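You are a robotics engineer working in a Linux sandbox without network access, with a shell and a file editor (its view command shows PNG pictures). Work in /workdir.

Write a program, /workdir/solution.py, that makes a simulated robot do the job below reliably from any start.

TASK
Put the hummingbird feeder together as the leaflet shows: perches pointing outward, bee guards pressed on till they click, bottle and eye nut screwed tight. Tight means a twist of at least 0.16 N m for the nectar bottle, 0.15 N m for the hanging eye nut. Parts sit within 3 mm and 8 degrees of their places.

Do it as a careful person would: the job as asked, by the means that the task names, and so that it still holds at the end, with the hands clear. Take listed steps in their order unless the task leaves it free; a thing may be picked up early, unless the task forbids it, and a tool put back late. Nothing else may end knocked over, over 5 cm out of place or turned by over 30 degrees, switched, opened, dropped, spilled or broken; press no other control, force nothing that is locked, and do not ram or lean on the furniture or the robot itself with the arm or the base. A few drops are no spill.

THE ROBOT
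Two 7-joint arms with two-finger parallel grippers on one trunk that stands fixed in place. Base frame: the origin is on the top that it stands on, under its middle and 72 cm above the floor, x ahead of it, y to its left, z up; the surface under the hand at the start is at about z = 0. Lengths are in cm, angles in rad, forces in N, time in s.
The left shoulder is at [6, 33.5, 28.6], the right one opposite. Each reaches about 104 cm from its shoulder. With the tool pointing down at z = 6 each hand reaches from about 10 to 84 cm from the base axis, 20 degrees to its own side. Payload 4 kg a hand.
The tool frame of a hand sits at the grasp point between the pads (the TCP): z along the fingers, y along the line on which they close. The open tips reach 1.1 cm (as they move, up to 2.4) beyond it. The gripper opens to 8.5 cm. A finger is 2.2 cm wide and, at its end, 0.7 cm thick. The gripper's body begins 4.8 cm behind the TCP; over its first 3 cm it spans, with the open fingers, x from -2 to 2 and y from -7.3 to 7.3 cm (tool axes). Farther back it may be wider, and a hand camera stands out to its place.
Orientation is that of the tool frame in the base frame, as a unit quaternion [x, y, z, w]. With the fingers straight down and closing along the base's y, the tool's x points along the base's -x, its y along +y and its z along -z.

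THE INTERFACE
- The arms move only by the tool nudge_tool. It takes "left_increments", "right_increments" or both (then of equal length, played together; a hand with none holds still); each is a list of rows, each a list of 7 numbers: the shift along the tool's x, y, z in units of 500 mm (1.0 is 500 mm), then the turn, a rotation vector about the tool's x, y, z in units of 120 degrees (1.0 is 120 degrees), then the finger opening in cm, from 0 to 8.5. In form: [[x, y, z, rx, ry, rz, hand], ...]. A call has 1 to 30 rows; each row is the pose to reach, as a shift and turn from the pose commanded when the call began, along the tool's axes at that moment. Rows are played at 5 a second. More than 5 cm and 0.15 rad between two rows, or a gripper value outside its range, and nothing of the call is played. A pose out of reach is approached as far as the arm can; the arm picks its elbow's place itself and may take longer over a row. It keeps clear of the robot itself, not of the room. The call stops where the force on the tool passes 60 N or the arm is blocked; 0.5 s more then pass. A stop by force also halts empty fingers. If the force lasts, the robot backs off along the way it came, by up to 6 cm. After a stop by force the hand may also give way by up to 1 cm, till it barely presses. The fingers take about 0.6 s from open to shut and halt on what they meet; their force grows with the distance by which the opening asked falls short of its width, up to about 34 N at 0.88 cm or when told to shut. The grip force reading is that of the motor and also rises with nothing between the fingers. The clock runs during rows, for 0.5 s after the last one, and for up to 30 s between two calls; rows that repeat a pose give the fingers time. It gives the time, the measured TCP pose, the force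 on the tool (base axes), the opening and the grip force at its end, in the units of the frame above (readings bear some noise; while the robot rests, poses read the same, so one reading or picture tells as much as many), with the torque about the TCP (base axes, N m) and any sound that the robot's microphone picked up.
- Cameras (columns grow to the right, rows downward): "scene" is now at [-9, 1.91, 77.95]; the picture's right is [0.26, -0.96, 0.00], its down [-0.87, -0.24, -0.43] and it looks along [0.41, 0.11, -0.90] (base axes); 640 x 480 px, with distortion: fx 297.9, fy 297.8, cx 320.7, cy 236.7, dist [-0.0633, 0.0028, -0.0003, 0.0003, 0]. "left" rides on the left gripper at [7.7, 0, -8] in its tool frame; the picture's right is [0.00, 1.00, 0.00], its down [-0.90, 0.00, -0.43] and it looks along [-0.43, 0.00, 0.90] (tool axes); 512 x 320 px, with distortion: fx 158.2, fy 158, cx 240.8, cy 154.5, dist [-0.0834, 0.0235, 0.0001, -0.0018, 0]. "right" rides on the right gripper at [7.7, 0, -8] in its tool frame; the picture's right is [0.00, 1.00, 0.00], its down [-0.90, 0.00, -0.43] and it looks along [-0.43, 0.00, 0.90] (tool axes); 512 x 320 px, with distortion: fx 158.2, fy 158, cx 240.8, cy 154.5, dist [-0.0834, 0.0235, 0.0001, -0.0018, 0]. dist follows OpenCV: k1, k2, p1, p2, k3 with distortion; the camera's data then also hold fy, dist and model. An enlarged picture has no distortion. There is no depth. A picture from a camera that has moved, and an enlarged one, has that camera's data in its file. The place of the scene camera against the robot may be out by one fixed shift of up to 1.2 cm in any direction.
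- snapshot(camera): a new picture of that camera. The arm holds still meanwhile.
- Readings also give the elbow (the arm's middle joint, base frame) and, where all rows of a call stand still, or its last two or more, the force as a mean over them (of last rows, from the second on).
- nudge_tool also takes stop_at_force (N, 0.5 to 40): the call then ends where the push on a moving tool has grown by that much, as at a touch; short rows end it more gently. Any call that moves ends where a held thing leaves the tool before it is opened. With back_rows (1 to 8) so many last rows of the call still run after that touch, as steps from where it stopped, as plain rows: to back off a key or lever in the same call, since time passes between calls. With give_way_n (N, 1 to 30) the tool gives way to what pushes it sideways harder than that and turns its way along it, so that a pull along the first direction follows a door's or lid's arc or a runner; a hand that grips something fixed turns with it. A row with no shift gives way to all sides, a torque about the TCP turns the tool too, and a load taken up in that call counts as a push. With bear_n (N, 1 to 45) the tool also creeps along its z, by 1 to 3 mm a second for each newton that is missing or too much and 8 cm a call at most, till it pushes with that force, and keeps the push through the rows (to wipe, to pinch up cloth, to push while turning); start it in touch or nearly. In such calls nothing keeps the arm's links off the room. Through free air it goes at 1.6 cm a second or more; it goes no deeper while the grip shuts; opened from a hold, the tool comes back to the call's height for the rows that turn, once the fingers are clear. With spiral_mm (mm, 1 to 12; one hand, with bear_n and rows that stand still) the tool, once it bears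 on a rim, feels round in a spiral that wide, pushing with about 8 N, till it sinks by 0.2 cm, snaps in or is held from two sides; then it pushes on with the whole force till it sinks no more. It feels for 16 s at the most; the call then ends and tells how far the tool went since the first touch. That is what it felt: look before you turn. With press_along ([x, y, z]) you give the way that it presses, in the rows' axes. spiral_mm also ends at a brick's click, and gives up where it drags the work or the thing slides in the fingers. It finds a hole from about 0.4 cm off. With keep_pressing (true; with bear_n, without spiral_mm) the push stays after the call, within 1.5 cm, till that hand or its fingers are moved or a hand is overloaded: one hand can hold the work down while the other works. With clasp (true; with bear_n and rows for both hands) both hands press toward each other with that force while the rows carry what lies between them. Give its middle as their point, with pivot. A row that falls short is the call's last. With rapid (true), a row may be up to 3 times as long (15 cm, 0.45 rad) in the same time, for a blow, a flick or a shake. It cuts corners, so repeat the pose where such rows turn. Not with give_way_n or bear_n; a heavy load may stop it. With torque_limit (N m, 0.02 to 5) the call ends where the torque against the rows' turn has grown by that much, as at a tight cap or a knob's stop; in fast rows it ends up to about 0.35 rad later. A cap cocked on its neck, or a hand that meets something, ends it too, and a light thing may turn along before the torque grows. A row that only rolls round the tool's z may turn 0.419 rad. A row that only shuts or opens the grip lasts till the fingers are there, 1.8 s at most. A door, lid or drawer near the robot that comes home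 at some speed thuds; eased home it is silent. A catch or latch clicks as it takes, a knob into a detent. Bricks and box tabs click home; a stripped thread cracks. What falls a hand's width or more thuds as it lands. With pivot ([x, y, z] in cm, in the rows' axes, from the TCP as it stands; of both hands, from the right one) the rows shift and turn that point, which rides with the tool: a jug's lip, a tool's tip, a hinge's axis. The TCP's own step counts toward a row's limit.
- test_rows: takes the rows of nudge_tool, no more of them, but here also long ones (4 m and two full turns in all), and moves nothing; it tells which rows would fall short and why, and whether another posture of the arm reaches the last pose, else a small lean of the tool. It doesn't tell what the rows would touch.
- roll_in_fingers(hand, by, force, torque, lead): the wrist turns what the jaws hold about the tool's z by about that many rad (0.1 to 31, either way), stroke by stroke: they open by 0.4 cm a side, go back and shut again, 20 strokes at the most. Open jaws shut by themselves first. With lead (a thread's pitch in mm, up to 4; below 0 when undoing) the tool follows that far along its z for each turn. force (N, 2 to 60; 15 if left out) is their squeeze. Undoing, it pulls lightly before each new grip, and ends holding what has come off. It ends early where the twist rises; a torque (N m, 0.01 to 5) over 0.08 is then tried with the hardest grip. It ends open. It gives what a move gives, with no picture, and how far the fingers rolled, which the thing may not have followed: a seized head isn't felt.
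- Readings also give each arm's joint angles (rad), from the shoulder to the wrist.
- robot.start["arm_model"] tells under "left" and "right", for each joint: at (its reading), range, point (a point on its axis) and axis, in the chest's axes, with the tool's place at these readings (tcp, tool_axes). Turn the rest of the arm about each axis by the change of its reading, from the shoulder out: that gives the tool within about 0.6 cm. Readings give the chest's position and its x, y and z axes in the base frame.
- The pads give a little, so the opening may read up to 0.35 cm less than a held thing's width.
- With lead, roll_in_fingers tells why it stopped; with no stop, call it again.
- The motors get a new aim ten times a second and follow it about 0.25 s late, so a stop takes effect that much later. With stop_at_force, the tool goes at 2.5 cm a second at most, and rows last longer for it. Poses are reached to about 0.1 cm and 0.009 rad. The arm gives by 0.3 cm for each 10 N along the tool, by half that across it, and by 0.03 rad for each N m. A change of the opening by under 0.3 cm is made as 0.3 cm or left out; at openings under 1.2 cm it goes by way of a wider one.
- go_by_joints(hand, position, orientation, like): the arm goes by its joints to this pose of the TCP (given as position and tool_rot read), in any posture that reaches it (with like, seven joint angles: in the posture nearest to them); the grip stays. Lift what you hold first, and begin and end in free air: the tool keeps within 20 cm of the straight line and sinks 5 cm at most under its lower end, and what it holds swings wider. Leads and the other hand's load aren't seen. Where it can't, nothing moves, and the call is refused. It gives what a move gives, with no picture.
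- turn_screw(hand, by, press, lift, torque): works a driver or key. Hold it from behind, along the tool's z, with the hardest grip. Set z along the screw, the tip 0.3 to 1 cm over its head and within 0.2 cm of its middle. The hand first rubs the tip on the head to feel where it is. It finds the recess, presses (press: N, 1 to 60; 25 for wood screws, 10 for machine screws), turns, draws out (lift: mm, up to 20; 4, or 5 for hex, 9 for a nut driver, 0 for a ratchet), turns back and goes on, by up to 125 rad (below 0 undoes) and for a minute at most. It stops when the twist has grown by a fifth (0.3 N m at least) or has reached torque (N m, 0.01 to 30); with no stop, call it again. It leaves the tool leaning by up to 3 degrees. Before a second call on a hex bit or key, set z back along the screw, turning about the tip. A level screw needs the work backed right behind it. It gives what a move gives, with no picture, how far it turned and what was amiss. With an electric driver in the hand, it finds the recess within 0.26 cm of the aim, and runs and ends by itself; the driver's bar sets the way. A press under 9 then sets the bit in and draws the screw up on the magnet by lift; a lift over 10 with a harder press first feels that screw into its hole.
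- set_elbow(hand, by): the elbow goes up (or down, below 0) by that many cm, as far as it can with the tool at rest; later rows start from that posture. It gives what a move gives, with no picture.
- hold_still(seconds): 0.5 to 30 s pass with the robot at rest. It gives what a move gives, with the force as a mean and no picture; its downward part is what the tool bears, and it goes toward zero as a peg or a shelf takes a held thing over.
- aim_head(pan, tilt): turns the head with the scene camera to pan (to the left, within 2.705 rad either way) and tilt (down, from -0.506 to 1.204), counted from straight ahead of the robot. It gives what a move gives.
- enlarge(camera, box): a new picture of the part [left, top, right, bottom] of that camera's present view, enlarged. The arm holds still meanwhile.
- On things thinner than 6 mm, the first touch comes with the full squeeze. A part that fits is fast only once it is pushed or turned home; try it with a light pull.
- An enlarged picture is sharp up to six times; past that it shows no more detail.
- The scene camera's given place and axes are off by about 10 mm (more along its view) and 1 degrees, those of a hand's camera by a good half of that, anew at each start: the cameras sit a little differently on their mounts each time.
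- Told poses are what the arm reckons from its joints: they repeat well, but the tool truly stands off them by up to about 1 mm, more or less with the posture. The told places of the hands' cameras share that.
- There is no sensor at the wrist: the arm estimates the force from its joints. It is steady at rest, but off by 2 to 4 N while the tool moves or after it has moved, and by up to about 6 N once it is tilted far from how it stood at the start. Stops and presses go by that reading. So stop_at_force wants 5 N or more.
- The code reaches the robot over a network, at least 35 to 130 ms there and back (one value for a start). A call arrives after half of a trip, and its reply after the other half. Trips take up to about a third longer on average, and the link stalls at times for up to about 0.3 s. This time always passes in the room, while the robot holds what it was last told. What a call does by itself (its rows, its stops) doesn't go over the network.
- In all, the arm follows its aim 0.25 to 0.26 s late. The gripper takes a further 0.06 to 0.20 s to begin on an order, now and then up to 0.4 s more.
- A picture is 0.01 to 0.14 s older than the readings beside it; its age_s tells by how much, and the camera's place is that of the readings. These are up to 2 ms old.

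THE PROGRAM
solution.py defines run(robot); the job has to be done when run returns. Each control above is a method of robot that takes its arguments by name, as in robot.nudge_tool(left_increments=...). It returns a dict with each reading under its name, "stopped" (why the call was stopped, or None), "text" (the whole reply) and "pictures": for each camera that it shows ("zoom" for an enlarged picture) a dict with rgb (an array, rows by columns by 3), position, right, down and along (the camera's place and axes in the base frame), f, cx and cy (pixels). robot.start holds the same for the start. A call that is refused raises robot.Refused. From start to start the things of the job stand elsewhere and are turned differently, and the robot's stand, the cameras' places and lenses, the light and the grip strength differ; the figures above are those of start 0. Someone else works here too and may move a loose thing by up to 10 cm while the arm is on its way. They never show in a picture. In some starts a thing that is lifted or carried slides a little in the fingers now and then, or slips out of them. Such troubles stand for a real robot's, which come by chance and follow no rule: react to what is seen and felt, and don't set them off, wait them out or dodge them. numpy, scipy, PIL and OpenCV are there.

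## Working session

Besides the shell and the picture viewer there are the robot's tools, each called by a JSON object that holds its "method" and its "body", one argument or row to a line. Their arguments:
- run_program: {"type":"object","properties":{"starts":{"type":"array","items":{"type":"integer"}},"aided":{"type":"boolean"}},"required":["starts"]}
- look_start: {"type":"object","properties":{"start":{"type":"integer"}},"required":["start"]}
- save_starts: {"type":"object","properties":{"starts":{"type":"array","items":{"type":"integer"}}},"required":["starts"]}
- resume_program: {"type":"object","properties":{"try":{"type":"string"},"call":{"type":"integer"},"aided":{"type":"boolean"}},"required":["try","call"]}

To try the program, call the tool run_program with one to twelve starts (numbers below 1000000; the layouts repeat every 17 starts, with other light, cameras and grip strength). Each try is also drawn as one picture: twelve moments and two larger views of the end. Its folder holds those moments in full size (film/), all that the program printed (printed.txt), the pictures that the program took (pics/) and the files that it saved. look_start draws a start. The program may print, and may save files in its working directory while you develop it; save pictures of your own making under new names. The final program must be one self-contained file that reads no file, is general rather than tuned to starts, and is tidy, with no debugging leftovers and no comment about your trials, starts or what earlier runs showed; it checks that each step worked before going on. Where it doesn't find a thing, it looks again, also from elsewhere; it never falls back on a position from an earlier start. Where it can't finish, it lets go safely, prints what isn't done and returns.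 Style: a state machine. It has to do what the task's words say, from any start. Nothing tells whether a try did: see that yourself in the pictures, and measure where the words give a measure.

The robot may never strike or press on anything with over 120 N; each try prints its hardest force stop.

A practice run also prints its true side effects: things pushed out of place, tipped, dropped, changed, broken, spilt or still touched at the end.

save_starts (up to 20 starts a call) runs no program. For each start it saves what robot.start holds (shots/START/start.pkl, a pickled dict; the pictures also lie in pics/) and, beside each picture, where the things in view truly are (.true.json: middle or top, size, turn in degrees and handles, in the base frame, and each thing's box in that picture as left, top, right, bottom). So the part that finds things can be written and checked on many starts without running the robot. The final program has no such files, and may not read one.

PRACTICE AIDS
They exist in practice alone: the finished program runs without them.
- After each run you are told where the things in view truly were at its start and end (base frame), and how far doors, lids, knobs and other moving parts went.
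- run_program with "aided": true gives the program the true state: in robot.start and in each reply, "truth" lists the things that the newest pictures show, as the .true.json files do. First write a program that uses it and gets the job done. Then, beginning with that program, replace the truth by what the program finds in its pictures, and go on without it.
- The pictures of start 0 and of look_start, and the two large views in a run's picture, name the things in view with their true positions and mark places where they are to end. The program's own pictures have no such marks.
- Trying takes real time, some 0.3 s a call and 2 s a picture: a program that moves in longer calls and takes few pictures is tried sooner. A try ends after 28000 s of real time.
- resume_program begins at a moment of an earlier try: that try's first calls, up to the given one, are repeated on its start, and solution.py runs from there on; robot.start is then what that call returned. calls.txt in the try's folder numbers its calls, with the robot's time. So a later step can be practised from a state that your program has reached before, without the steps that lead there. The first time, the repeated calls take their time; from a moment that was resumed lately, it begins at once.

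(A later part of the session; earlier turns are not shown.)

```bash
cd /workdir && cat src/g_robot.py src/h_world.py
```

```text
# ---------------------------------------------------------------- the robot

BACK = 5.0
PARK = np.array([0.0, -0.1, 0.0, 1.0, 0.0, 1.5, 0.0])


class Arm:
    """One arm, its camera and what it holds."""

    def __init__(self, name, body, start):
        self.name, self.body, self.eye = name, body, Eye()
        self.chain = Chain(start["arm_model"][name], frame(np.transpose(start["chest axes"]), start["chest position"]))
        self.column = column_balls(self.chain)
        picture = start["pictures"][name]
        self.lens = np.array([[picture["f"], 0, picture["cx"]], [0, picture["fy"], picture["cy"]], [0, 0, 1]])
        self.distortion, self.size = np.array(picture["dist"], float), np.array(picture["rgb"].shape[1::-1])
        self.mount = inverse(self.pose) @ told_pose(picture)
        self.opening, self.load, self.hold, self.held_width = OPEN, None, None, 0.0

    def read(self, key):
        return np.array(self.body.reading[f"{self.name}_{key}"], float)

    @property
    def q(self):
        return self.read("joint angles")

    @property
    def pose(self):
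        return frame(Rotation.from_quat(self.read("tool_rot")).as_matrix(), self.read("position"))

    @property
    def width(self):
        return round(float(np.clip(self.read("grip_width"), 0, OPEN)), 1)

    @property
    def other(self):
        return self.body.arms[1 - self.body.arms.index(self)]

    @property
    def parked(self):
        return np.abs(self.q - PARK)[:6].max() < 0.05

    def balls(self, q):
        tool, points, _ = self.chain.forward(q)
        return np.vstack([link_balls(points), moved_balls(tool, hand_balls(self.width))])

    def glide(self, poses, **options):
        """Moves the tool through poses; returns the last reply, which tells if it was stopped."""
        for first in range(0, len(poses), 30):
            local = inverse(self.pose) @ np.array(poses[first:first + 30])
            rows = np.column_stack([local[:, :3, 3] / 50, rotvec(local[:, :3, :3]) / (2 * PI / 3),
                                    np.full(len(local), self.opening)])
            reply = self.body.call("nudge_tool", **{self.name + "_increments": rows.tolist()}, **options)
            if reply["stopped"]:
                break
        return reply

    def line(self, target, step=1.5, **options):
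        return self.glide(between(self.pose, target, step), **options)

    def grip(self, opening):
        self.opening = float(np.clip(opening, 0, OPEN))
        self.glide([self.pose])

    def take(self, part, hold):
        """Notes a part as held, at a pose in the tool frame."""
        self.load, self.hold, self.held_width = part, hold, self.width

    @property
    def cargo(self):
        """The balls that stand for the load in the tool frame, in a list that is empty without a load."""
        return [moved_balls(self.hold, self.load.kind.balls)] if self.load else []

    @property
    def lost_load(self):
        return bool(self.load) and self.width < max(self.held_width - 0.35, 0.15)

    def check_load(self):
        if self.lost_load:
            raise Trouble(f"the {self.load.kind.name} slipped out of the fingers")

    def measure_load(self, view, others, swivels=(0, 0.3, -0.3, 0.6, -0.6)):
        """Finds out from a view how the load sits in the fingers; tells whether it was seen."""
        load = self.load
        tool, tried = load.pose @ inverse(self.hold), []
        view = view.around(load.middle, load.solid.radius + 1.5, 60 / load.solid.radius + 20)
        for swivel in swivels:
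            trial = Thing(load.kind, tool @ turn_about(Y * swivel, Z * (tip_reach(self.width) - 0.4)) @ self.hold)
            trial.expect(HELD, tool[:3, :3])
            slide(view, trial, 0.8, others, level=False)
            if swivel or norm(trial.pose[:3, 3] - load.pose[:3, 3]) > 0.25:
                trial.expect(LOOSE, tool[:3, :3])
            fit([trial], [view], reaches_for(view, trial, 0.15), others)
            tried.append(trial)
            if trial.score > 0.62:
                break
        best = max(tried, key=lambda trial: trial.score)
        if best.score > 0.38:
            load.pose, load.score, self.hold = best.pose, best.score, inverse(tool) @ best.pose
        return best.score > 0.38

    def bear(self, force, poses=(), **options):
        """Pushes straight down with a force, standing still or moving through poses."""
        return self.glide(poses or [self.pose] * 5, bear_n=force, press_along=(-self.pose[2, :3]).tolist(), **options)

    def orbit(self, axis, by, step=0.14):
        """Poses that turn the tool clockwise, seen from above, about an upright axis."""
        return [turn_about(-Z * part, axis) @ self.pose for part in np.linspace(0, by, int(abs(by) / step) + 2)[1:]]

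    def roll(self, by, step=0.4):
        """Poses that turn the tool about its own axis, clockwise as the hand sees it."""
        return [self.pose @ turn(Z * part) for part in np.linspace(0, by, int(abs(by) / step) + 2)[1:]]

    def release(self, opening):
        """Lets go of the load and backs off."""
        self.load.pose = self.pose @ self.hold
        self.load = None
        self.grip(opening)
        self.line(self.pose @ shift(0, 0, -BACK), 1.0)

    def swing_to(self, q):
        """Goes to a posture by the joints or, if the robot will not do that, along the same way with the tool."""
        tool = self.chain.forward(q)[0]
        try:
            return self.body.call("go_by_joints", hand=self.name, position=tool[:3, 3].tolist(),
                                  orientation=Rotation.from_matrix(tool[:3, :3]).as_quat().tolist(), like=q.tolist())
        except Trouble:
            return self.glide(self.chain.forward(np.linspace(self.q, q, int(np.abs(q - self.q).max() / 0.03) + 2))[0][1:])

    def photograph(self, point, radius):
        """An enlarged view of the things within a radius of a point."""
        local = carry(inverse(self.pose @ self.mount @ self.eye.fix), point)
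        pixel = cv2.projectPoints(local[None], np.zeros(3), np.zeros(3), self.lens, self.distortion)[0].ravel()
        half = np.clip(self.lens[0, 0] * radius / max(local[2], 1) / self.size[1], 1 / 12, 0.5) * self.size
        corner = np.clip(pixel - half, 0, self.size - 2 * half)
        picture = self.body.enlarge(self.name, np.r_[corner, corner + 2 * half])
        tool = told_pose(picture) @ inverse(self.mount)
        if self.load:
            self.load.pose = tool @ self.hold
        return View(picture, self.eye, [(solid, tool) for solid in hand_screens(self.width)],
                    np.vstack([self.body.trunk, self.other.balls(self.other.q)]))


class Body:
    """The link to the robot, with its latest readings."""

    def __init__(self, robot):
        self.robot, self.reading, self.eye = robot, dict(robot.start), Eye(1.3, 0.017)
        self.pan, self.clicks = robot.start["head pan, tilt"][0], 0
        self.arms = [Arm(name, self, robot.start) for name in HANDS]
        self.trunk = np.vstack([MAST, *(arm.column for arm in self.arms)])

    def call(self, control, **arguments):
        try:
            reply = getattr(self.robot, control)(**arguments)
        except self.robot.Refused as refusal:
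            raise Trouble(f"{control} was refused: {refusal}") from None
        self.reading.update(reply)
        self.clicks += any(sound in str(reply.get("heard")) for sound in ("snap", "click"))
        return reply

    def rest(self):
        self.call("hold_still", seconds=0.5)

    def enlarge(self, camera, box):
        return self.call("enlarge", camera=camera, box=[int(round(edge)) for edge in box])["pictures"]["zoom"]

    def overview(self, aside=0.0):
        """The scene camera's whole view, put together from enlarged parts."""
        self.call("aim_head", pan=float(self.pan + aside), tilt=1.15)
        tiles = [self.enlarge("scene", (left, top, left + 224, top + 168)) for top in (0, 156, 312) for left in (0, 208, 416)]
        return View(stitch(tiles), self.eye, balls=np.vstack([self.trunk, *(arm.balls(arm.q) for arm in self.arms)]))


# ---------------------------------------------------------------- what is known about the table

CEILING = 105.0
FURNITURE = (LEAFLET, RACK, STAND)


def ball_room(balls, obstacles, limit):
    """For each ball its clearance from a set of balls, up to a limit."""
    centres, radii = balls[:, :3], balls[:, 3]
    outside = norm(np.clip(obstacles[:, :3], centres.min(axis=0), centres.max(axis=0)) - obstacles[:, :3])
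    near = obstacles[outside < obstacles[:, 3] + radii.max() + limit]
    return (cdist(centres, near[:, :3]) - near[:, 3]).min(axis=1, initial=np.inf) - radii


def lies_over(upper, lower):
    """How many points of one thing lie straight above points of another."""
    above, below = upper.cloud, lower.cloud
    distance, nearest = cKDTree(below[:, :2]).query(above[:, :2], distance_upper_bound=0.6 * lower.kind.spacing)
    hit = np.isfinite(distance)
    return np.sum(above[hit, 2] > below[nearest[hit], 2] + 0.1) * upper.kind.spacing ** 2


class World:
    """The table, the feeder as far as it is built, and the other things."""

    def __init__(self):
        self.table, self.wall, self.feeder, self.things = None, np.inf, [], []
        self.hints, self.cells, self.visits = [], np.zeros((0, 3)), np.zeros(0)

    @property
    def basin(self):
        return self.feeder[0]

    @property
    def loose(self):
        return [thing for thing in self.things if thing.kind in PARTS]

    def all_but(self, *things):
        return [thing for thing in (*self.feeder, *self.things) if thing not in things]

    def of(self, kind):
        return [thing for thing in self.things if thing.kind is kind]

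    def set_table(self, table, leaflet, shoulders):
        """Takes the table with its y axis toward the wall, which is behind the leaflet."""
        if table.pose[:3, 1] @ leaflet.pose[:3, 0] < 0:
            table.pose = table.pose @ turn(Z * PI)
        self.table = table
        self.wall = max(TABLE_SIZE[1] / 2 - 1.5, carry(inverse(table.pose), shoulders)[:, 1].max() + 8.5)
        self.things = [leaflet] + [thing for thing in self.things if thing.kind is not LEAFLET]

    def clearance(self, balls, obstacles, skip=(), limit=0.5, floor=1.0):
        """The least clearance of each set of balls from the room, the things and some other balls.

        Height above the table counts with the weight `floor`.
        """
        flat = balls.reshape(-1, 4)
        centres, radii = flat[:, :3], flat[:, 3]
        room = np.minimum(floor * (centres[:, 2] - radii - 0.1) + radii, CEILING - centres[:, 2])
        if self.table:
            local = carry(inverse(self.table.pose), centres)
            beyond = (np.abs(local[:, :2]) - TABLE_SIZE / 2).max(axis=1)
            room = np.minimum(room, np.maximum(20 - beyond, centres[:, 2] - 33))
            room = np.minimum(room, 6 * (self.wall - local[:, 1] - radii) + radii)
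        room = np.minimum(room - radii, ball_room(flat, obstacles, limit))
        low, high = centres.min(axis=0), centres.max(axis=0)
        for thing in self.all_but(*skip):
            reach = radii + thing.doubt + limit
            if norm(np.clip(thing.middle, low, high) - thing.middle) < thing.solid.radius + reach.max():
                room = np.minimum(room, thing.distance(centres, reach) - radii - thing.doubt)
        return np.minimum(room.reshape(balls.shape[:-1]).min(axis=-1), limit)

    def riders(self, part):
        """The loose things that would be lifted with a part."""
        return [thing for thing in neighbours(self.loose, part.middle, part.solid.radius)
                if thing is not part and lies_over(thing, part) > max(0.4, lies_over(part, thing))]

    def in_sight(self, view, points, besides=None):
        """Which points a view shows."""
        points = np.atleast_2d(points)
        solids = [*shapes(self.all_but(besides)), *view.screens]
        return view.open_to(points) & ~hidden(view, view.local(points), solids)

    def track(self, view, thing, reach=0.5):
        """Refits a thing close to its known pose; tells whether it is still there."""
        others = neighbours(self.all_but(thing), thing.middle, thing.solid.radius + 8)
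        near = view.around(thing.middle, thing.solid.radius + reach + 1, 60 / thing.solid.radius + 10)
        trial = Thing(thing.kind, thing.pose)
        slide(near, trial, reach, others)
        fit([trial.expect(SNUG)], [near], reaches_for(near, trial, 0.12), others)
        trial.score = rate(near, trial, others)
        if trial.score > 0.8 * GOOD:
            thing.pose, thing.score, thing.doubt = trial.pose, trial.score, doubt_in(view, thing)
        return trial.score > 0.8 * GOOD

    def observe(self, view, kinds=BY_SIZE):
        """Brings what is known about the things up to date with a view."""
        if len(self.cells) and view.screens:
            self.visits += 0.5 * self.in_sight(view, self.cells) * (norm(self.cells - view.pose[:3, 3]) < 45)
        stale = []
        for thing in list(self.things):
            if thing.kind in kinds and self.in_sight(view, thing.cloud[::len(thing.solid.cloud) // 30], thing).mean() > 0.6:
                if thing.doubt > 0.3 or filled(view, thing, self.all_but(thing)) < 0.5:
                    stale.append(thing)
        self.things = [thing for thing in self.things if thing not in stale]
        self.hints = [(kind, spot) for kind, spot in self.hints if kind not in kinds or not self.in_sight(view, spot)[0]]
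        for kind in kinds:
            for old in [thing for thing in stale if thing.kind is kind]:
                new = recognise(view, kind, old.middle, old.doubt + 0.4, self.all_but(), [old.pose] if kind in FURNITURE else [], 3)
                if new and new.score > GOOD and not clashes(new, self.all_but()):
                    old.pose, old.score, old.doubt = new.pose, new.score, doubt_in(view, new)
                    self.things.append(old)
                elif kind in FURNITURE:
                    self.things.append(old)
            if sum(thing.kind is kind for thing in self.feeder) < kind.count:
                found, odd = discover(view, kind, self.all_but(), self.table)
                self.hints += [(kind, spot) for spot in odd]
                self.admit(view, kind, found)

    def admit(self, view, kind, found):
        """Adds new things of a kind, and forgets the least certain ones if there are too many."""
        for thing in found:
            thing.doubt = doubt_in(view, thing)
        known = sorted(found + self.of(kind), key=lambda thing: (thing.doubt, -thing.score))
        room = kind.count - sum(thing.kind is kind for thing in self.feeder)
        self.things = [thing for thing in self.things if thing.kind is not kind] + known[:room]
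        self.hints += [(kind, thing.middle) for thing in known[room:]]

    def refit_feeder(self, view, others, reach, spread):
        """The motion that takes the feeder to where a view shows it, and how well it fits there."""
        others = [*neighbours(self.things, self.basin.middle, 20), *others]
        trial = [Thing(thing.kind, thing.pose) for thing in self.feeder]
        outlines = [Outline(view, thing, [other for other in (*others, *trial) if other is not thing]) for thing in trial]
        guide = max(outlines, key=lambda outline: outline.weight.sum() * outline.thing.solid.radius ** 0.5)
        middle = carry(guide.thing.pose, guide.points).mean(axis=0) if len(guide.points) else guide.thing.middle
        moved = view.on_level(view.project(middle) + guide.best_shift(reach * view.scale(middle))[1], middle[2])
        displace(trial, shift(moved - middle))
        trial[0].expect(spread).belief = shift(*trial[0].pose[:2, 3], 0) @ turn(Z * heading(trial[0].pose))
        fit(trial[:1], [view], reaches_for(view, guide.thing, 0.15), others, riders=trial[1:])
        return trial[0].pose @ inverse(self.basin.pose), guide.thing.score, trial[0].score

    def track_feeder(self, view, others=()):
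        """Refits the feeder as a whole, close to its known pose; tells whether it is still there."""
        motion, score, basin_score = self.refit_feeder(view, others, 0.6, FLAT)
        found = score > 0.4 and basin_score > 0.36
        if found:
            displace(self.feeder, motion)
        return found

    def find_feeder(self, view, others=()):
        """Looks for the feeder farther afield, should it have been moved; tells whether it is found."""
        if self.track_feeder(view, others):
            return True
        before, spots = self.basin.pose, grid(self.basin.middle, 14, 0.5)
        riders = [(thing.kind, (inverse(before) @ thing.pose).round(6)) for thing in self.feeder[1:]]
        basin = find_basin(view, spots[on_table(self.table, spots, 5)], [*self.things, *others], riders)
        if not basin or basin.score < 0.33:
            return False

        def merit(pose):
            tops = [Thing(kind, pose @ seat) for kind, seat in riders if seat[:2, 3].any()]
            return sum(filled(view, top, self.things) for top in tops) - 0.1 * gap(pose, before)[1]

        motion = max((basin.pose @ twin for twin in BASIN.twins), key=merit) @ inverse(before)
        displace(self.feeder, motion)
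        if self.track_feeder(view, others) or not view.screens:
            return True
        displace(self.feeder, inverse(motion))
        return False


def doubt_in(view, thing):
    """How far off a pose may be that was found in a view."""
    return 0.9 if not view.screens else 0.5 if view.scale(thing.middle) < 14 else 0.15
```

```bash
cd /workdir && cat src/i_plan.py
```

```text
# ---------------------------------------------------------------- planning

LIFT, MARGIN = 6.0, 2.0
GAPS = (0.3, 0.55, 0.9)


class Grasps:
    """All the ways to hold a part of some kind, as tool poses in the part's frame."""

    def __init__(self, kind):
        sides, depths = (values.ravel() for values in np.meshgrid(
            np.arange(-0.9, 1.0, 0.3), (-0.1, 0.15, 0.3, 0.45, 0.6, 0.8, 1.1, 1.5, 2.0)))
        part, records = Thing(kind, np.eye(4)), []
        for grip, roll in itertools.product(kind.grips, np.arange(36) * 10 * DEG):
            across = unit(cross(grip.axis, Z if abs(grip.axis[2]) < 0.99 else X))
            centre = frame(np.column_stack([across, grip.axis, cross(across, grip.axis)]), grip.places.mean(axis=0))
            centre, tip = centre @ turn(Y * roll), tip_reach(grip.width)
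            tools = centre @ np.array([shift(side, 0, depth - tip) for side, depth in zip(sides, depths)])
            places = carry(inverse(centre), grip.places)
            inside = np.minimum(1.1 - np.abs(places[:, 0] - sides[:, None]), depths[:, None] - places[:, 2])
            quality = (0.8 * ramp(inside, -0.1, 0.25) + 0.2 * ramp(inside, 0.25, 0.9)).mean(axis=1)
            balls = moved_balls(tools, hand_balls(round(grip.width + 2 * GAPS[0], 1))).reshape(-1, 4)
            room = (part.distance(balls[:, :3], balls[:, 3] + 0.2) - balls[:, 3]).reshape(len(tools), -1).min(axis=1)
            wider = carry(inverse(centre), kind.solid.cloud)
            wider = wider[np.abs(wider[:, 1]) > grip.width / 2 + 0.12]
            room[((np.abs(wider[:, 0] - sides[:, None]) < 1.2) & (np.abs(wider[:, 2] - depths[:, None] + 1.9) < 2)).any(axis=1)] = 0
            family = len(records)
            records += [(tools[k], quality[k], grip.width, grip.exact, family)
                        for k in np.flatnonzero((room > 0.1) & (quality > 0.3))]
        self.tools, self.quality, self.widths, self.exact, self.families = map(np.array, zip(*records))
        slant = angle(carry(self.tools, [(7.7, 0, -8)])[:, 0], Z)
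        self.blindness = np.maximum(np.abs(slant - 32 * DEG) - 15 * DEG, 0)
        marks = np.array([[(x, y * (width / 2 + 1.05), tip_reach(width)) for x in (-1.1, 1.1) for y in (-1, 1)]
                          + [(0, 0, -11.6), (-4, 0, -10.8), (8.4, 0, -9.6)] for width in self.widths])
        self.marks = np.float32(marks @ np.swapaxes(self.tools[:, :3, :3], 1, 2) + self.tools[:, None, :3, 3])

    def screen(self, chain, poses, floor, index):
        """For part poses and grasps: whether the arm may reach with the hand above a floor, and the tool's lean."""
        tools = self.tools[index]
        heights = np.float32(poses[:, 2, :3]) @ self.marks[index].reshape(-1, 3).T
        heights = (heights.reshape(len(poses), len(index), 7) - np.float32([0, 0, 0, 0, 4.6, 2.2, 2.5])).min(axis=2)
        reached = chain.within_reach(carry(poses, tools[:, :3, 3] - chain.hand * tools[:, :3, 2]))
        lean = np.arccos(np.clip(-poses[:, 2, :3] @ tools[:, :3, 2].T, -1, 1))
        return reached & (heights + poses[:, 2, 3:] > floor + 0.16), lean


grasps_of = functools.lru_cache(None)(Grasps)


class Goal:
    """Poses, any of which would do for a part; with `step`, they are seats on the feeder."""

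    def __init__(self, poses, step=None, costs=0.0):
        self.poses, self.step, self.costs = np.array(poses), step, costs + np.zeros(len(poses))
        self.floor = self.poses[0, 2, 3] if step else 0.0
        self.lean = step.lean if step else PI / 2

    def way_up(self, tool, kind):
        """The corners of the way from the tool's pose at the goal to where it hovers before."""
        if not self.step:
            return [shift(Z * LIFT) @ tool]
        above = shift(Z * (self.step.entry + 3)) @ tool
        return [above, shift(-unit(tool[:3, 0] * (1, 1, 0)) * min(kind.girth + 1, 8)) @ above]


class Visit:
    """A call of the hand at a tool pose, with its postures backed off empty and raised with the part."""

    def __init__(self, tool, opening, backed, raised):
        self.tool, self.opening, self.backed, self.raised = tool, opening, backed, raised


class Plan:
    """How an arm takes a part to a goal. The part is expected to turn by `twist` as the fingers shut."""

    def __init__(self, arm, grasp, width, twist, goal, pick, place):
        self.arm, self.grasp, self.width, self.twist = arm, grasp, width, twist
        self.goal, self.pick, self.place = goal, pick, place
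        self.end = place.tool @ inverse(grasp)


def twisted(part, twist):
    return turn_about(Z * twist, part.middle) @ part.pose


def effort(chain, q, reference):
    """The cost of postures: the way there, and how awkward they are."""
    way = np.abs(q - reference)
    return (way.max(axis=-1) + way.mean(axis=-1) + np.abs(q[..., 2]) + 0.3 * np.abs(q[..., 4])
            + 0.8 * (q[..., 5] * reference[5] < 0) + 2 * np.maximum(0.3 - np.abs(q[..., 5]), 0)
            + 4 * np.maximum(0.3 - chain.slack(q), 0))


class Pilot:
    """Plans the arms' motions among the things, and moves them through free air."""

    def __init__(self, body, world):
        self.body, self.world, self.random = body, world, np.random.default_rng(0)

    def room(self, arm, q, opening, load=(), skip=(), limit=0.5, other=PARK, floor=1.0):
        """The clearance of an arm's postures; `load` holds balls in the tool frame."""
        tools, points, _ = arm.chain.forward(q)
        hand = moved_balls(tools, np.vstack([hand_balls(round(opening, 1)), *load]))
        links, mate = link_balls(points), arm.other.balls(other)
        upper = links[:, :6]
        folded = norm(hand[:, :, None, :3] - upper[:, None, :, :3]) - hand[:, :, None, 3] - upper[:, None, :, 3]
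        lower = np.hstack([hand, links[:, 6:]])
        return np.min([self.world.clearance(lower, np.vstack([self.body.trunk, mate]), skip, limit, floor),
                       self.world.clearance(upper, np.vstack([MAST, arm.other.column, mate]), skip, limit),
                       folded.min(axis=(1, 2))], axis=0)

    def escapes(self, arm, q):
        """A posture, and some others above and behind it."""
        tool, result = arm.chain.forward(q)[0], [q]
        for height, back in ((7, 0), (0, 12), (14, 5), (30, 0)):
            path, able = arm.chain.follow(q, between(tool, shift(Z * height) @ tool @ shift(0, 0, -back), 3.5))
            result.append(path[-1] if able else q - np.eye(7)[1] * (height + back / 3) / 70)
        return result

    def routes(self, arm, goal):
        """Lists of postures that lead to a goal by straight and free joint moves, the shortest first."""
        ends = np.array([arm.q, goal])

        def room(q):
            return self.room(arm, q, arm.width, arm.cargo, limit=MARGIN + 0.1, other=arm.other.q, floor=0.28)

        tight, tips = room(ends), arm.chain.forward(ends)[0][:, :3, 3]
        nodes = [*self.escapes(arm, ends[0]), *self.escapes(arm, ends[1])]
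        middle = (nodes[4] + nodes[9]) / 2
        detours = [np.r_[middle[0], PARK[1:6], middle[6]], *(middle + self.random.normal(0, 0.35, (14, 7)))]
        nodes += [q for q in detours if arm.chain.slack(q) > 0.1]

        @functools.lru_cache(None)
        def free(a, b):
            q = np.linspace(nodes[a], nodes[b], int(np.abs(nodes[b] - nodes[a]).max() / 0.025) + 2)
            away = cdist(arm.chain.forward(q)[0][:, :3, 3], tips)
            need = np.minimum((tight - 0.25 + 0.13 * np.maximum(away - 4, 0)).min(axis=1), MARGIN)
            return all((room(q[part]) >= need[part]).all() for part in (np.s_[::6], np.s_[:]))

        chains = [list(dict.fromkeys([0, a, *via, b, 5])) for a in range(5) for b in range(5, 10)
                  for via in [[], *([k] for k in range(10, len(nodes)))]]
        heights = arm.chain.forward(nodes)[0][:, 2, 3] * bool(arm.load)
        chains.sort(key=lambda chain: heights[chain].max() / 25
                    + sum(0.3 + np.abs(nodes[b] - nodes[a]).max() for a, b in zip(chain, chain[1:])))
        return ([nodes[k] for k in chain] for chain in chains
                if free(chain[-2], 5) and all(map(free, chain, chain[1:])))

    def pieces(self, arm, a, b):
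        """Splits a joint move until the tool keeps near the straight line of each piece."""
        tips = arm.chain.forward(np.linspace(a, b, 9))[0][:, :3, 3]
        if norm(tips - np.linspace(tips[0], tips[-1], 9)).max() < 13 and tips[:, 2].min() > tips[[0, -1], 2].min() - 3:
            return [b]
        return self.pieces(arm, a, (a + b) / 2) + self.pieces(arm, (a + b) / 2, b)

    def travel(self, arm, goal):
        """Takes an arm to a posture; tells whether there was a way."""
        for _ in range(3):
            route = next(self.routes(arm, goal), None)
            if route is None:
                return False
            for q in [q for a, b in zip(route, route[1:]) for q in self.pieces(arm, a, b)]:
                stopped = np.abs(arm.q - q).max() > 0.005 and arm.swing_to(q)["stopped"]
                if stopped or arm.lost_load:
                    raise Trouble(f"the {arm.name} arm was stopped on its way: {stopped}")
                if np.abs(arm.q - q).max() > 0.15:
                    break
            else:
                return True
        return False

    def park(self, arm):
        if not arm.parked and not self.travel(arm, np.r_[PARK[:6], arm.q[6]]):
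            raise Trouble(f"the {arm.name} arm finds no way back")

    def go(self, arm, goal):
        self.park(arm.other)
        if not self.travel(arm, goal):
            raise Trouble(f"the {arm.name} arm finds no way to its goal")

    def face(self, arm, point, earlier=(), besides=()):
        """Takes a hand's camera to a good view of a point, unlike the earlier camera poses; tells if it did."""
        self.park(arm.other)
        sight = np.array([-np.sin(12 * DEG), 0, np.cos(12 * DEG)])
        choices = list(itertools.product((24, 31, 40, 52), np.arange(12) * PI / 6, np.array([-62, -48, -35, -12, 10, 30]) * DEG))
        tools = np.array([shift(point) @ pointing(azimuth, lean) @ shift(-distance * sight - arm.mount[:3, 3])
                          for distance, azimuth, lean in choices])
        distance, _, lean = np.transpose(choices)
        cameras = tools @ arm.mount
        cost = (distance - 24) / 8 + np.abs(np.abs(lean + 12 * DEG) - 23 * DEG) * 2
        for camera in earlier:
            cost += 2 * np.exp(-(angle(cameras[:, :3, 0], camera[:3, 0]) / 1.2) ** 2)
            cost += 2 * np.exp(-(angle(cameras[:, :3, 3] - point, camera[:3, 3] - point) / 0.4) ** 2)
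        line = point + unit(cameras[:, None, :3, 3] - point) * np.r_[2.5:10:1.0, 10:24:2.0][:, None]
        blocked = self.world.clearance(np.pad(line, ((0, 0), (0, 0), (0, 1)), constant_values=0.5), self.body.trunk, besides) < 0
        index, q = arm.chain.postures(tools, (0.0, 0.6, -0.6))
        order = np.argsort((cost + 5 * blocked)[index] + 0.6 * effort(arm.chain, q, arm.q))
        free = (k for batch in np.array_split(order, len(order) // 20 + 1) if len(batch)
                for k in batch[self.room(arm, q[batch], arm.width, arm.cargo, limit=3) > 2.5])
        return any(self.travel(arm, q[k]) for k in itertools.islice(free, 6))

    def leeway(self, arm, q, axis, opening, skip):
        """How far the tool can turn from a posture about an upright axis: counter-clockwise and clockwise."""
        tool, spans = arm.chain.forward(q)[0], []
        for way in (Z, -Z):
            path = arm.chain.follow(q, [turn_about(way * a, axis) @ tool for a in np.arange(1, 36) * 0.15])[0]
            free = (self.room(arm, path, opening, skip=skip) > -0.05) & (arm.chain.slack(path) > 0.03) & (np.abs(path[:, 6]) < 2.75)
            spans.append(0.15 * np.cumprod(free).sum())
        return spans

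    def stand_over(self, arms, tools, opening, skip, rise, turning=0.0):
        """Takes a hand to a height over one of the tool poses, with room for turning; returns the arm and that pose."""
        for arm in arms:
            index, q = arm.chain.postures(tools, (0.0, 0.45, -0.45))
            raised, able = arm.chain.follow(q, [shift(Z * rise * share) @ np.array(tools)[index] for share in (0.3, 0.6, 1)])
            for k in np.argsort(effort(arm.chain, q, arm.q) + 0.5 * bool(turning) * arm.chain.sense[6] * q[:, 6])[:12]:
                if (able[k] and self.room(arm, np.vstack([q[k], raised[:, k]]), opening, skip=skip).min() > -0.05
                        and (not turning or sum(self.leeway(arm, q[k], tools[0][:3, 3], opening, skip)) > turning)):
                    arm.grip(opening)
                    self.go(arm, raised[-1, k])
                    return arm, tools[index[k]]
        raise Trouble("no hand can stand over the feeder")

    def widest_gaps(self, tools, widths, skip):
        """For each tool pose the widest free gap between pad and part, or 0 if there is none."""
        gaps, index = np.zeros(len(tools)), np.arange(len(tools))
        for gap in GAPS:
            if len(index):
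                balls = np.array([moved_balls(tools[k], hand_balls(round(widths[k] + 2 * gap, 1))) for k in index])
                index = index[self.world.clearance(balls, self.body.trunk, skip, 0.1) > 0]
                gaps[index] = gap
        return gaps

    def visit(self, arm, tool, width, gap, load, way_up, skip, reference):
        """The best visit to a tool pose, if there is any."""
        chain, opening = arm.chain, max(width + 2 * gap, 1.3)
        q = chain.postures([tool])[1]
        if not len(q):
            return None
        backed, able = chain.follow(q, between(tool, tool @ shift(0, 0, -BACK), 1.25))
        raised, fit_to = chain.follow(q, [pose for a, b in zip([tool, *way_up], way_up) for pose in between(a, b, 1.25)])
        for k in np.argsort(effort(chain, q, reference)):
            if (able[k] and fit_to[k] and self.room(arm, np.vstack([q[k], backed[:, k]]), opening, skip=skip).min() > -0.05
                    and self.room(arm, raised[:, k], width, skip=skip).min() > -0.05
                    and self.room(arm, raised[-3:, k], width, [load], skip).min() > 0):
                return Visit(tool, opening, backed[-1, k], raised[-1, k])
        return None

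    def placing(self, arm, kind, grasp, width, goal, skip, reference):
        """The best visit that takes a part in a given grasp to a goal, if there is any."""
        tools = goal.poses @ grasp
        lean = angle(tools[:, :3, 2], -Z)
        able = (lean < goal.lean) & arm.chain.within_reach(tools[:, :3, 3] - arm.chain.hand * tools[:, :3, 2])
        able &= moved_balls(tools, finger_balls(width))[..., 2].min(axis=1) > goal.floor + 0.45
        cost = 0.6 * lean ** 3 + goal.costs + 0.03 * angle(tools[:, :3, 0], arm.chain.forward(reference)[0][:3, 0])
        tools = tools[able][np.argsort(cost[able])[:32]]
        gaps, load = self.widest_gaps(tools, np.full(len(tools), width), skip), moved_balls(inverse(grasp), kind.balls)
        visits = (self.visit(arm, tools[k], width, gaps[k], load, goal.way_up(tools[k], kind), skip, reference)
                  for k in np.flatnonzero(gaps)[:5])
        return next(filter(None, visits), None)

    def transfer(self, arm, part, goal, skip=(), twist=0.0):
        """A plan for an arm to take a part to a goal with one grasp, if there is any."""
        kind, start, skip = part.kind, twisted(part, twist), (part, *skip)
        spin = turn(Z * np.arctan2(start[2, 1], start[2, 0]) * (kind.period < FIFTH and abs(start[2, 2]) < 0.95))
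        grasps = grasps_of(kind)
        index = np.flatnonzero(grasps.exact | (goal.step is None))
        able, lean = grasps.screen(arm.chain, (start @ spin)[None], max(part.cloud[:, 2].min(), -0.05), index)
        index = index[able[0]]
        score = grasps.quality[index] + 0.1 * grasps.exact[index] - 0.1 * lean[able] - 0.4 * lean[able] ** 3
        score -= grasps.blindness[index] * bool(goal.step)
        able, lean = grasps.screen(arm.chain, goal.poses @ spin, goal.floor, index)
        picks = start @ spin @ grasps.tools[index]
        score += np.where(able & (lean < goal.lean), -0.1 * lean - 0.6 * lean ** 3 - goal.costs[:, None], -np.inf).max(axis=0)
        score += self.random.uniform(0, 0.02, len(index)) - 0.02 * angle(picks[:, :3, 0], arm.pose[:3, 0])
        order = np.argsort(-score)[:min(np.isfinite(score).sum(), 3000)]
        widths, families, failures = grasps.widths[index], grasps.families[index], collections.Counter()
        for batch in np.array_split(order, len(order) // 150 + 1):
            gaps = self.widest_gaps(picks[batch], widths[batch], skip)
            for k, gap in sorted(zip(batch, gaps), key=lambda pair: -score[pair[0]] - 0.3 * pair[1]):
                if gap < GAPS[-1 if twist else 0] or failures[families[k]] >= 10 or len(failures) > 40:
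                    continue
                grasp = spin @ grasps.tools[index[k]]
                load = moved_balls(inverse(grasp), kind.balls)
                pick = self.visit(arm, picks[k], widths[k], gap, load, [shift(Z * LIFT) @ picks[k]], skip, arm.q)
                place = pick and self.placing(arm, kind, grasp, widths[k], goal, skip, pick.raised)
                if place:
                    return Plan(arm, grasp, widths[k], twist, goal, pick, place)
                failures[families[k]] += 2 if pick else 5
        return None

    def in_the_way(self, plan, part):
        """The loose things that a plan would touch."""
        balls = np.vstack([moved_balls(visit.tool @ shift(0, 0, -back), hand_balls(round(visit.opening, 1)))
                           for visit in (plan.pick, plan.place) for back in (0, BACK)]
                          + [moved_balls(plan.end, part.kind.balls)])
        return [thing for thing in self.world.loose if thing is not part
                and (thing.distance(balls[:, :3], balls[:, 3] + 1) - balls[:, 3]).min() < thing.doubt]

    def clear_spots(self, arm, part, count=2):
        """Places on the table with room all round, where this arm and, if possible, the other one can work."""
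        spots = grid((35, 0), 66, 3)
        spots = spots[on_table(self.world.table, spots, 10) & (norm(spots - self.world.basin.middle) > 19 + part.solid.radius)]
        balls = np.column_stack([spots[:, :2], np.full(len(spots), 13.0), np.zeros(len(spots))])
        room = np.min([ball_room(balls, self.body.trunk, 20) - 5]
                      + [thing.distance(spots, 20.0) - 6 * (thing.kind is LEAFLET) for thing in self.world.all_but(part)]
                      + [norm(spots - spot) + 1 for _, spot in self.world.hints], axis=0) - part.solid.radius
        strain = [np.maximum(np.abs(norm(spots[:, :2] - one.chain.shoulder[:2]) - 50) - 10, 0) for one in (arm, arm.other)]
        cost = (0.3 * strain[0] + 0.1 * strain[1] + 0.03 * norm(spots - self.world.basin.middle)
                + 0.5 * np.maximum(10 - room, 0) + 50 * (room < 2.5) + self.random.uniform(0, 0.5, len(spots)))
        chosen = []
        for _ in range(count):
            chosen.append(spots[cost.argmin()])
            cost[norm(spots - chosen[-1]) < 9] = np.inf
        return chosen

    def resting_places(self, arm, part):
        """Goals that lay a part in a clear spot: in its handiest rest, tipped from that more and more, or as it is."""
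        kind, spots = part.kind, self.clear_spots(arm, part)
        for lies in (*kind.drops, [kind.at_rest(part.pose)[0]]):
            lies = [kind.lowered(shift(-carry(lie, kind.solid.middle)) @ lie) for lie in lies]
            poses = np.array([shift(spot) @ turn(Z * yaw) @ lie for spot in spots for yaw in np.arange(8) * PI / 4 for lie in lies])
            yield Goal([*poses, *shift(Z * 0.7) @ poses], costs=np.repeat([0, 0.35], len(poses)))

    def set_aside(self, arms, part, skip=()):
        """A plan that lays a part in a clear spot, the handiest way up that can be had."""
        goals = [list(self.resting_places(arm, part)) for arm in arms]
        tries = [(arm, goal, 0) for rank in zip(*goals) for arm, goal in zip(arms, rank)]
        tries += [(arm, own[-1], twist) for twist in (0.25, -0.25, 0.5, -0.5) for arm, own in zip(arms, goals) if part.kind is PERCH]
        return next(filter(None, (self.transfer(arm, part, goal, skip, twist) for arm, goal, twist in tries)), None)
```

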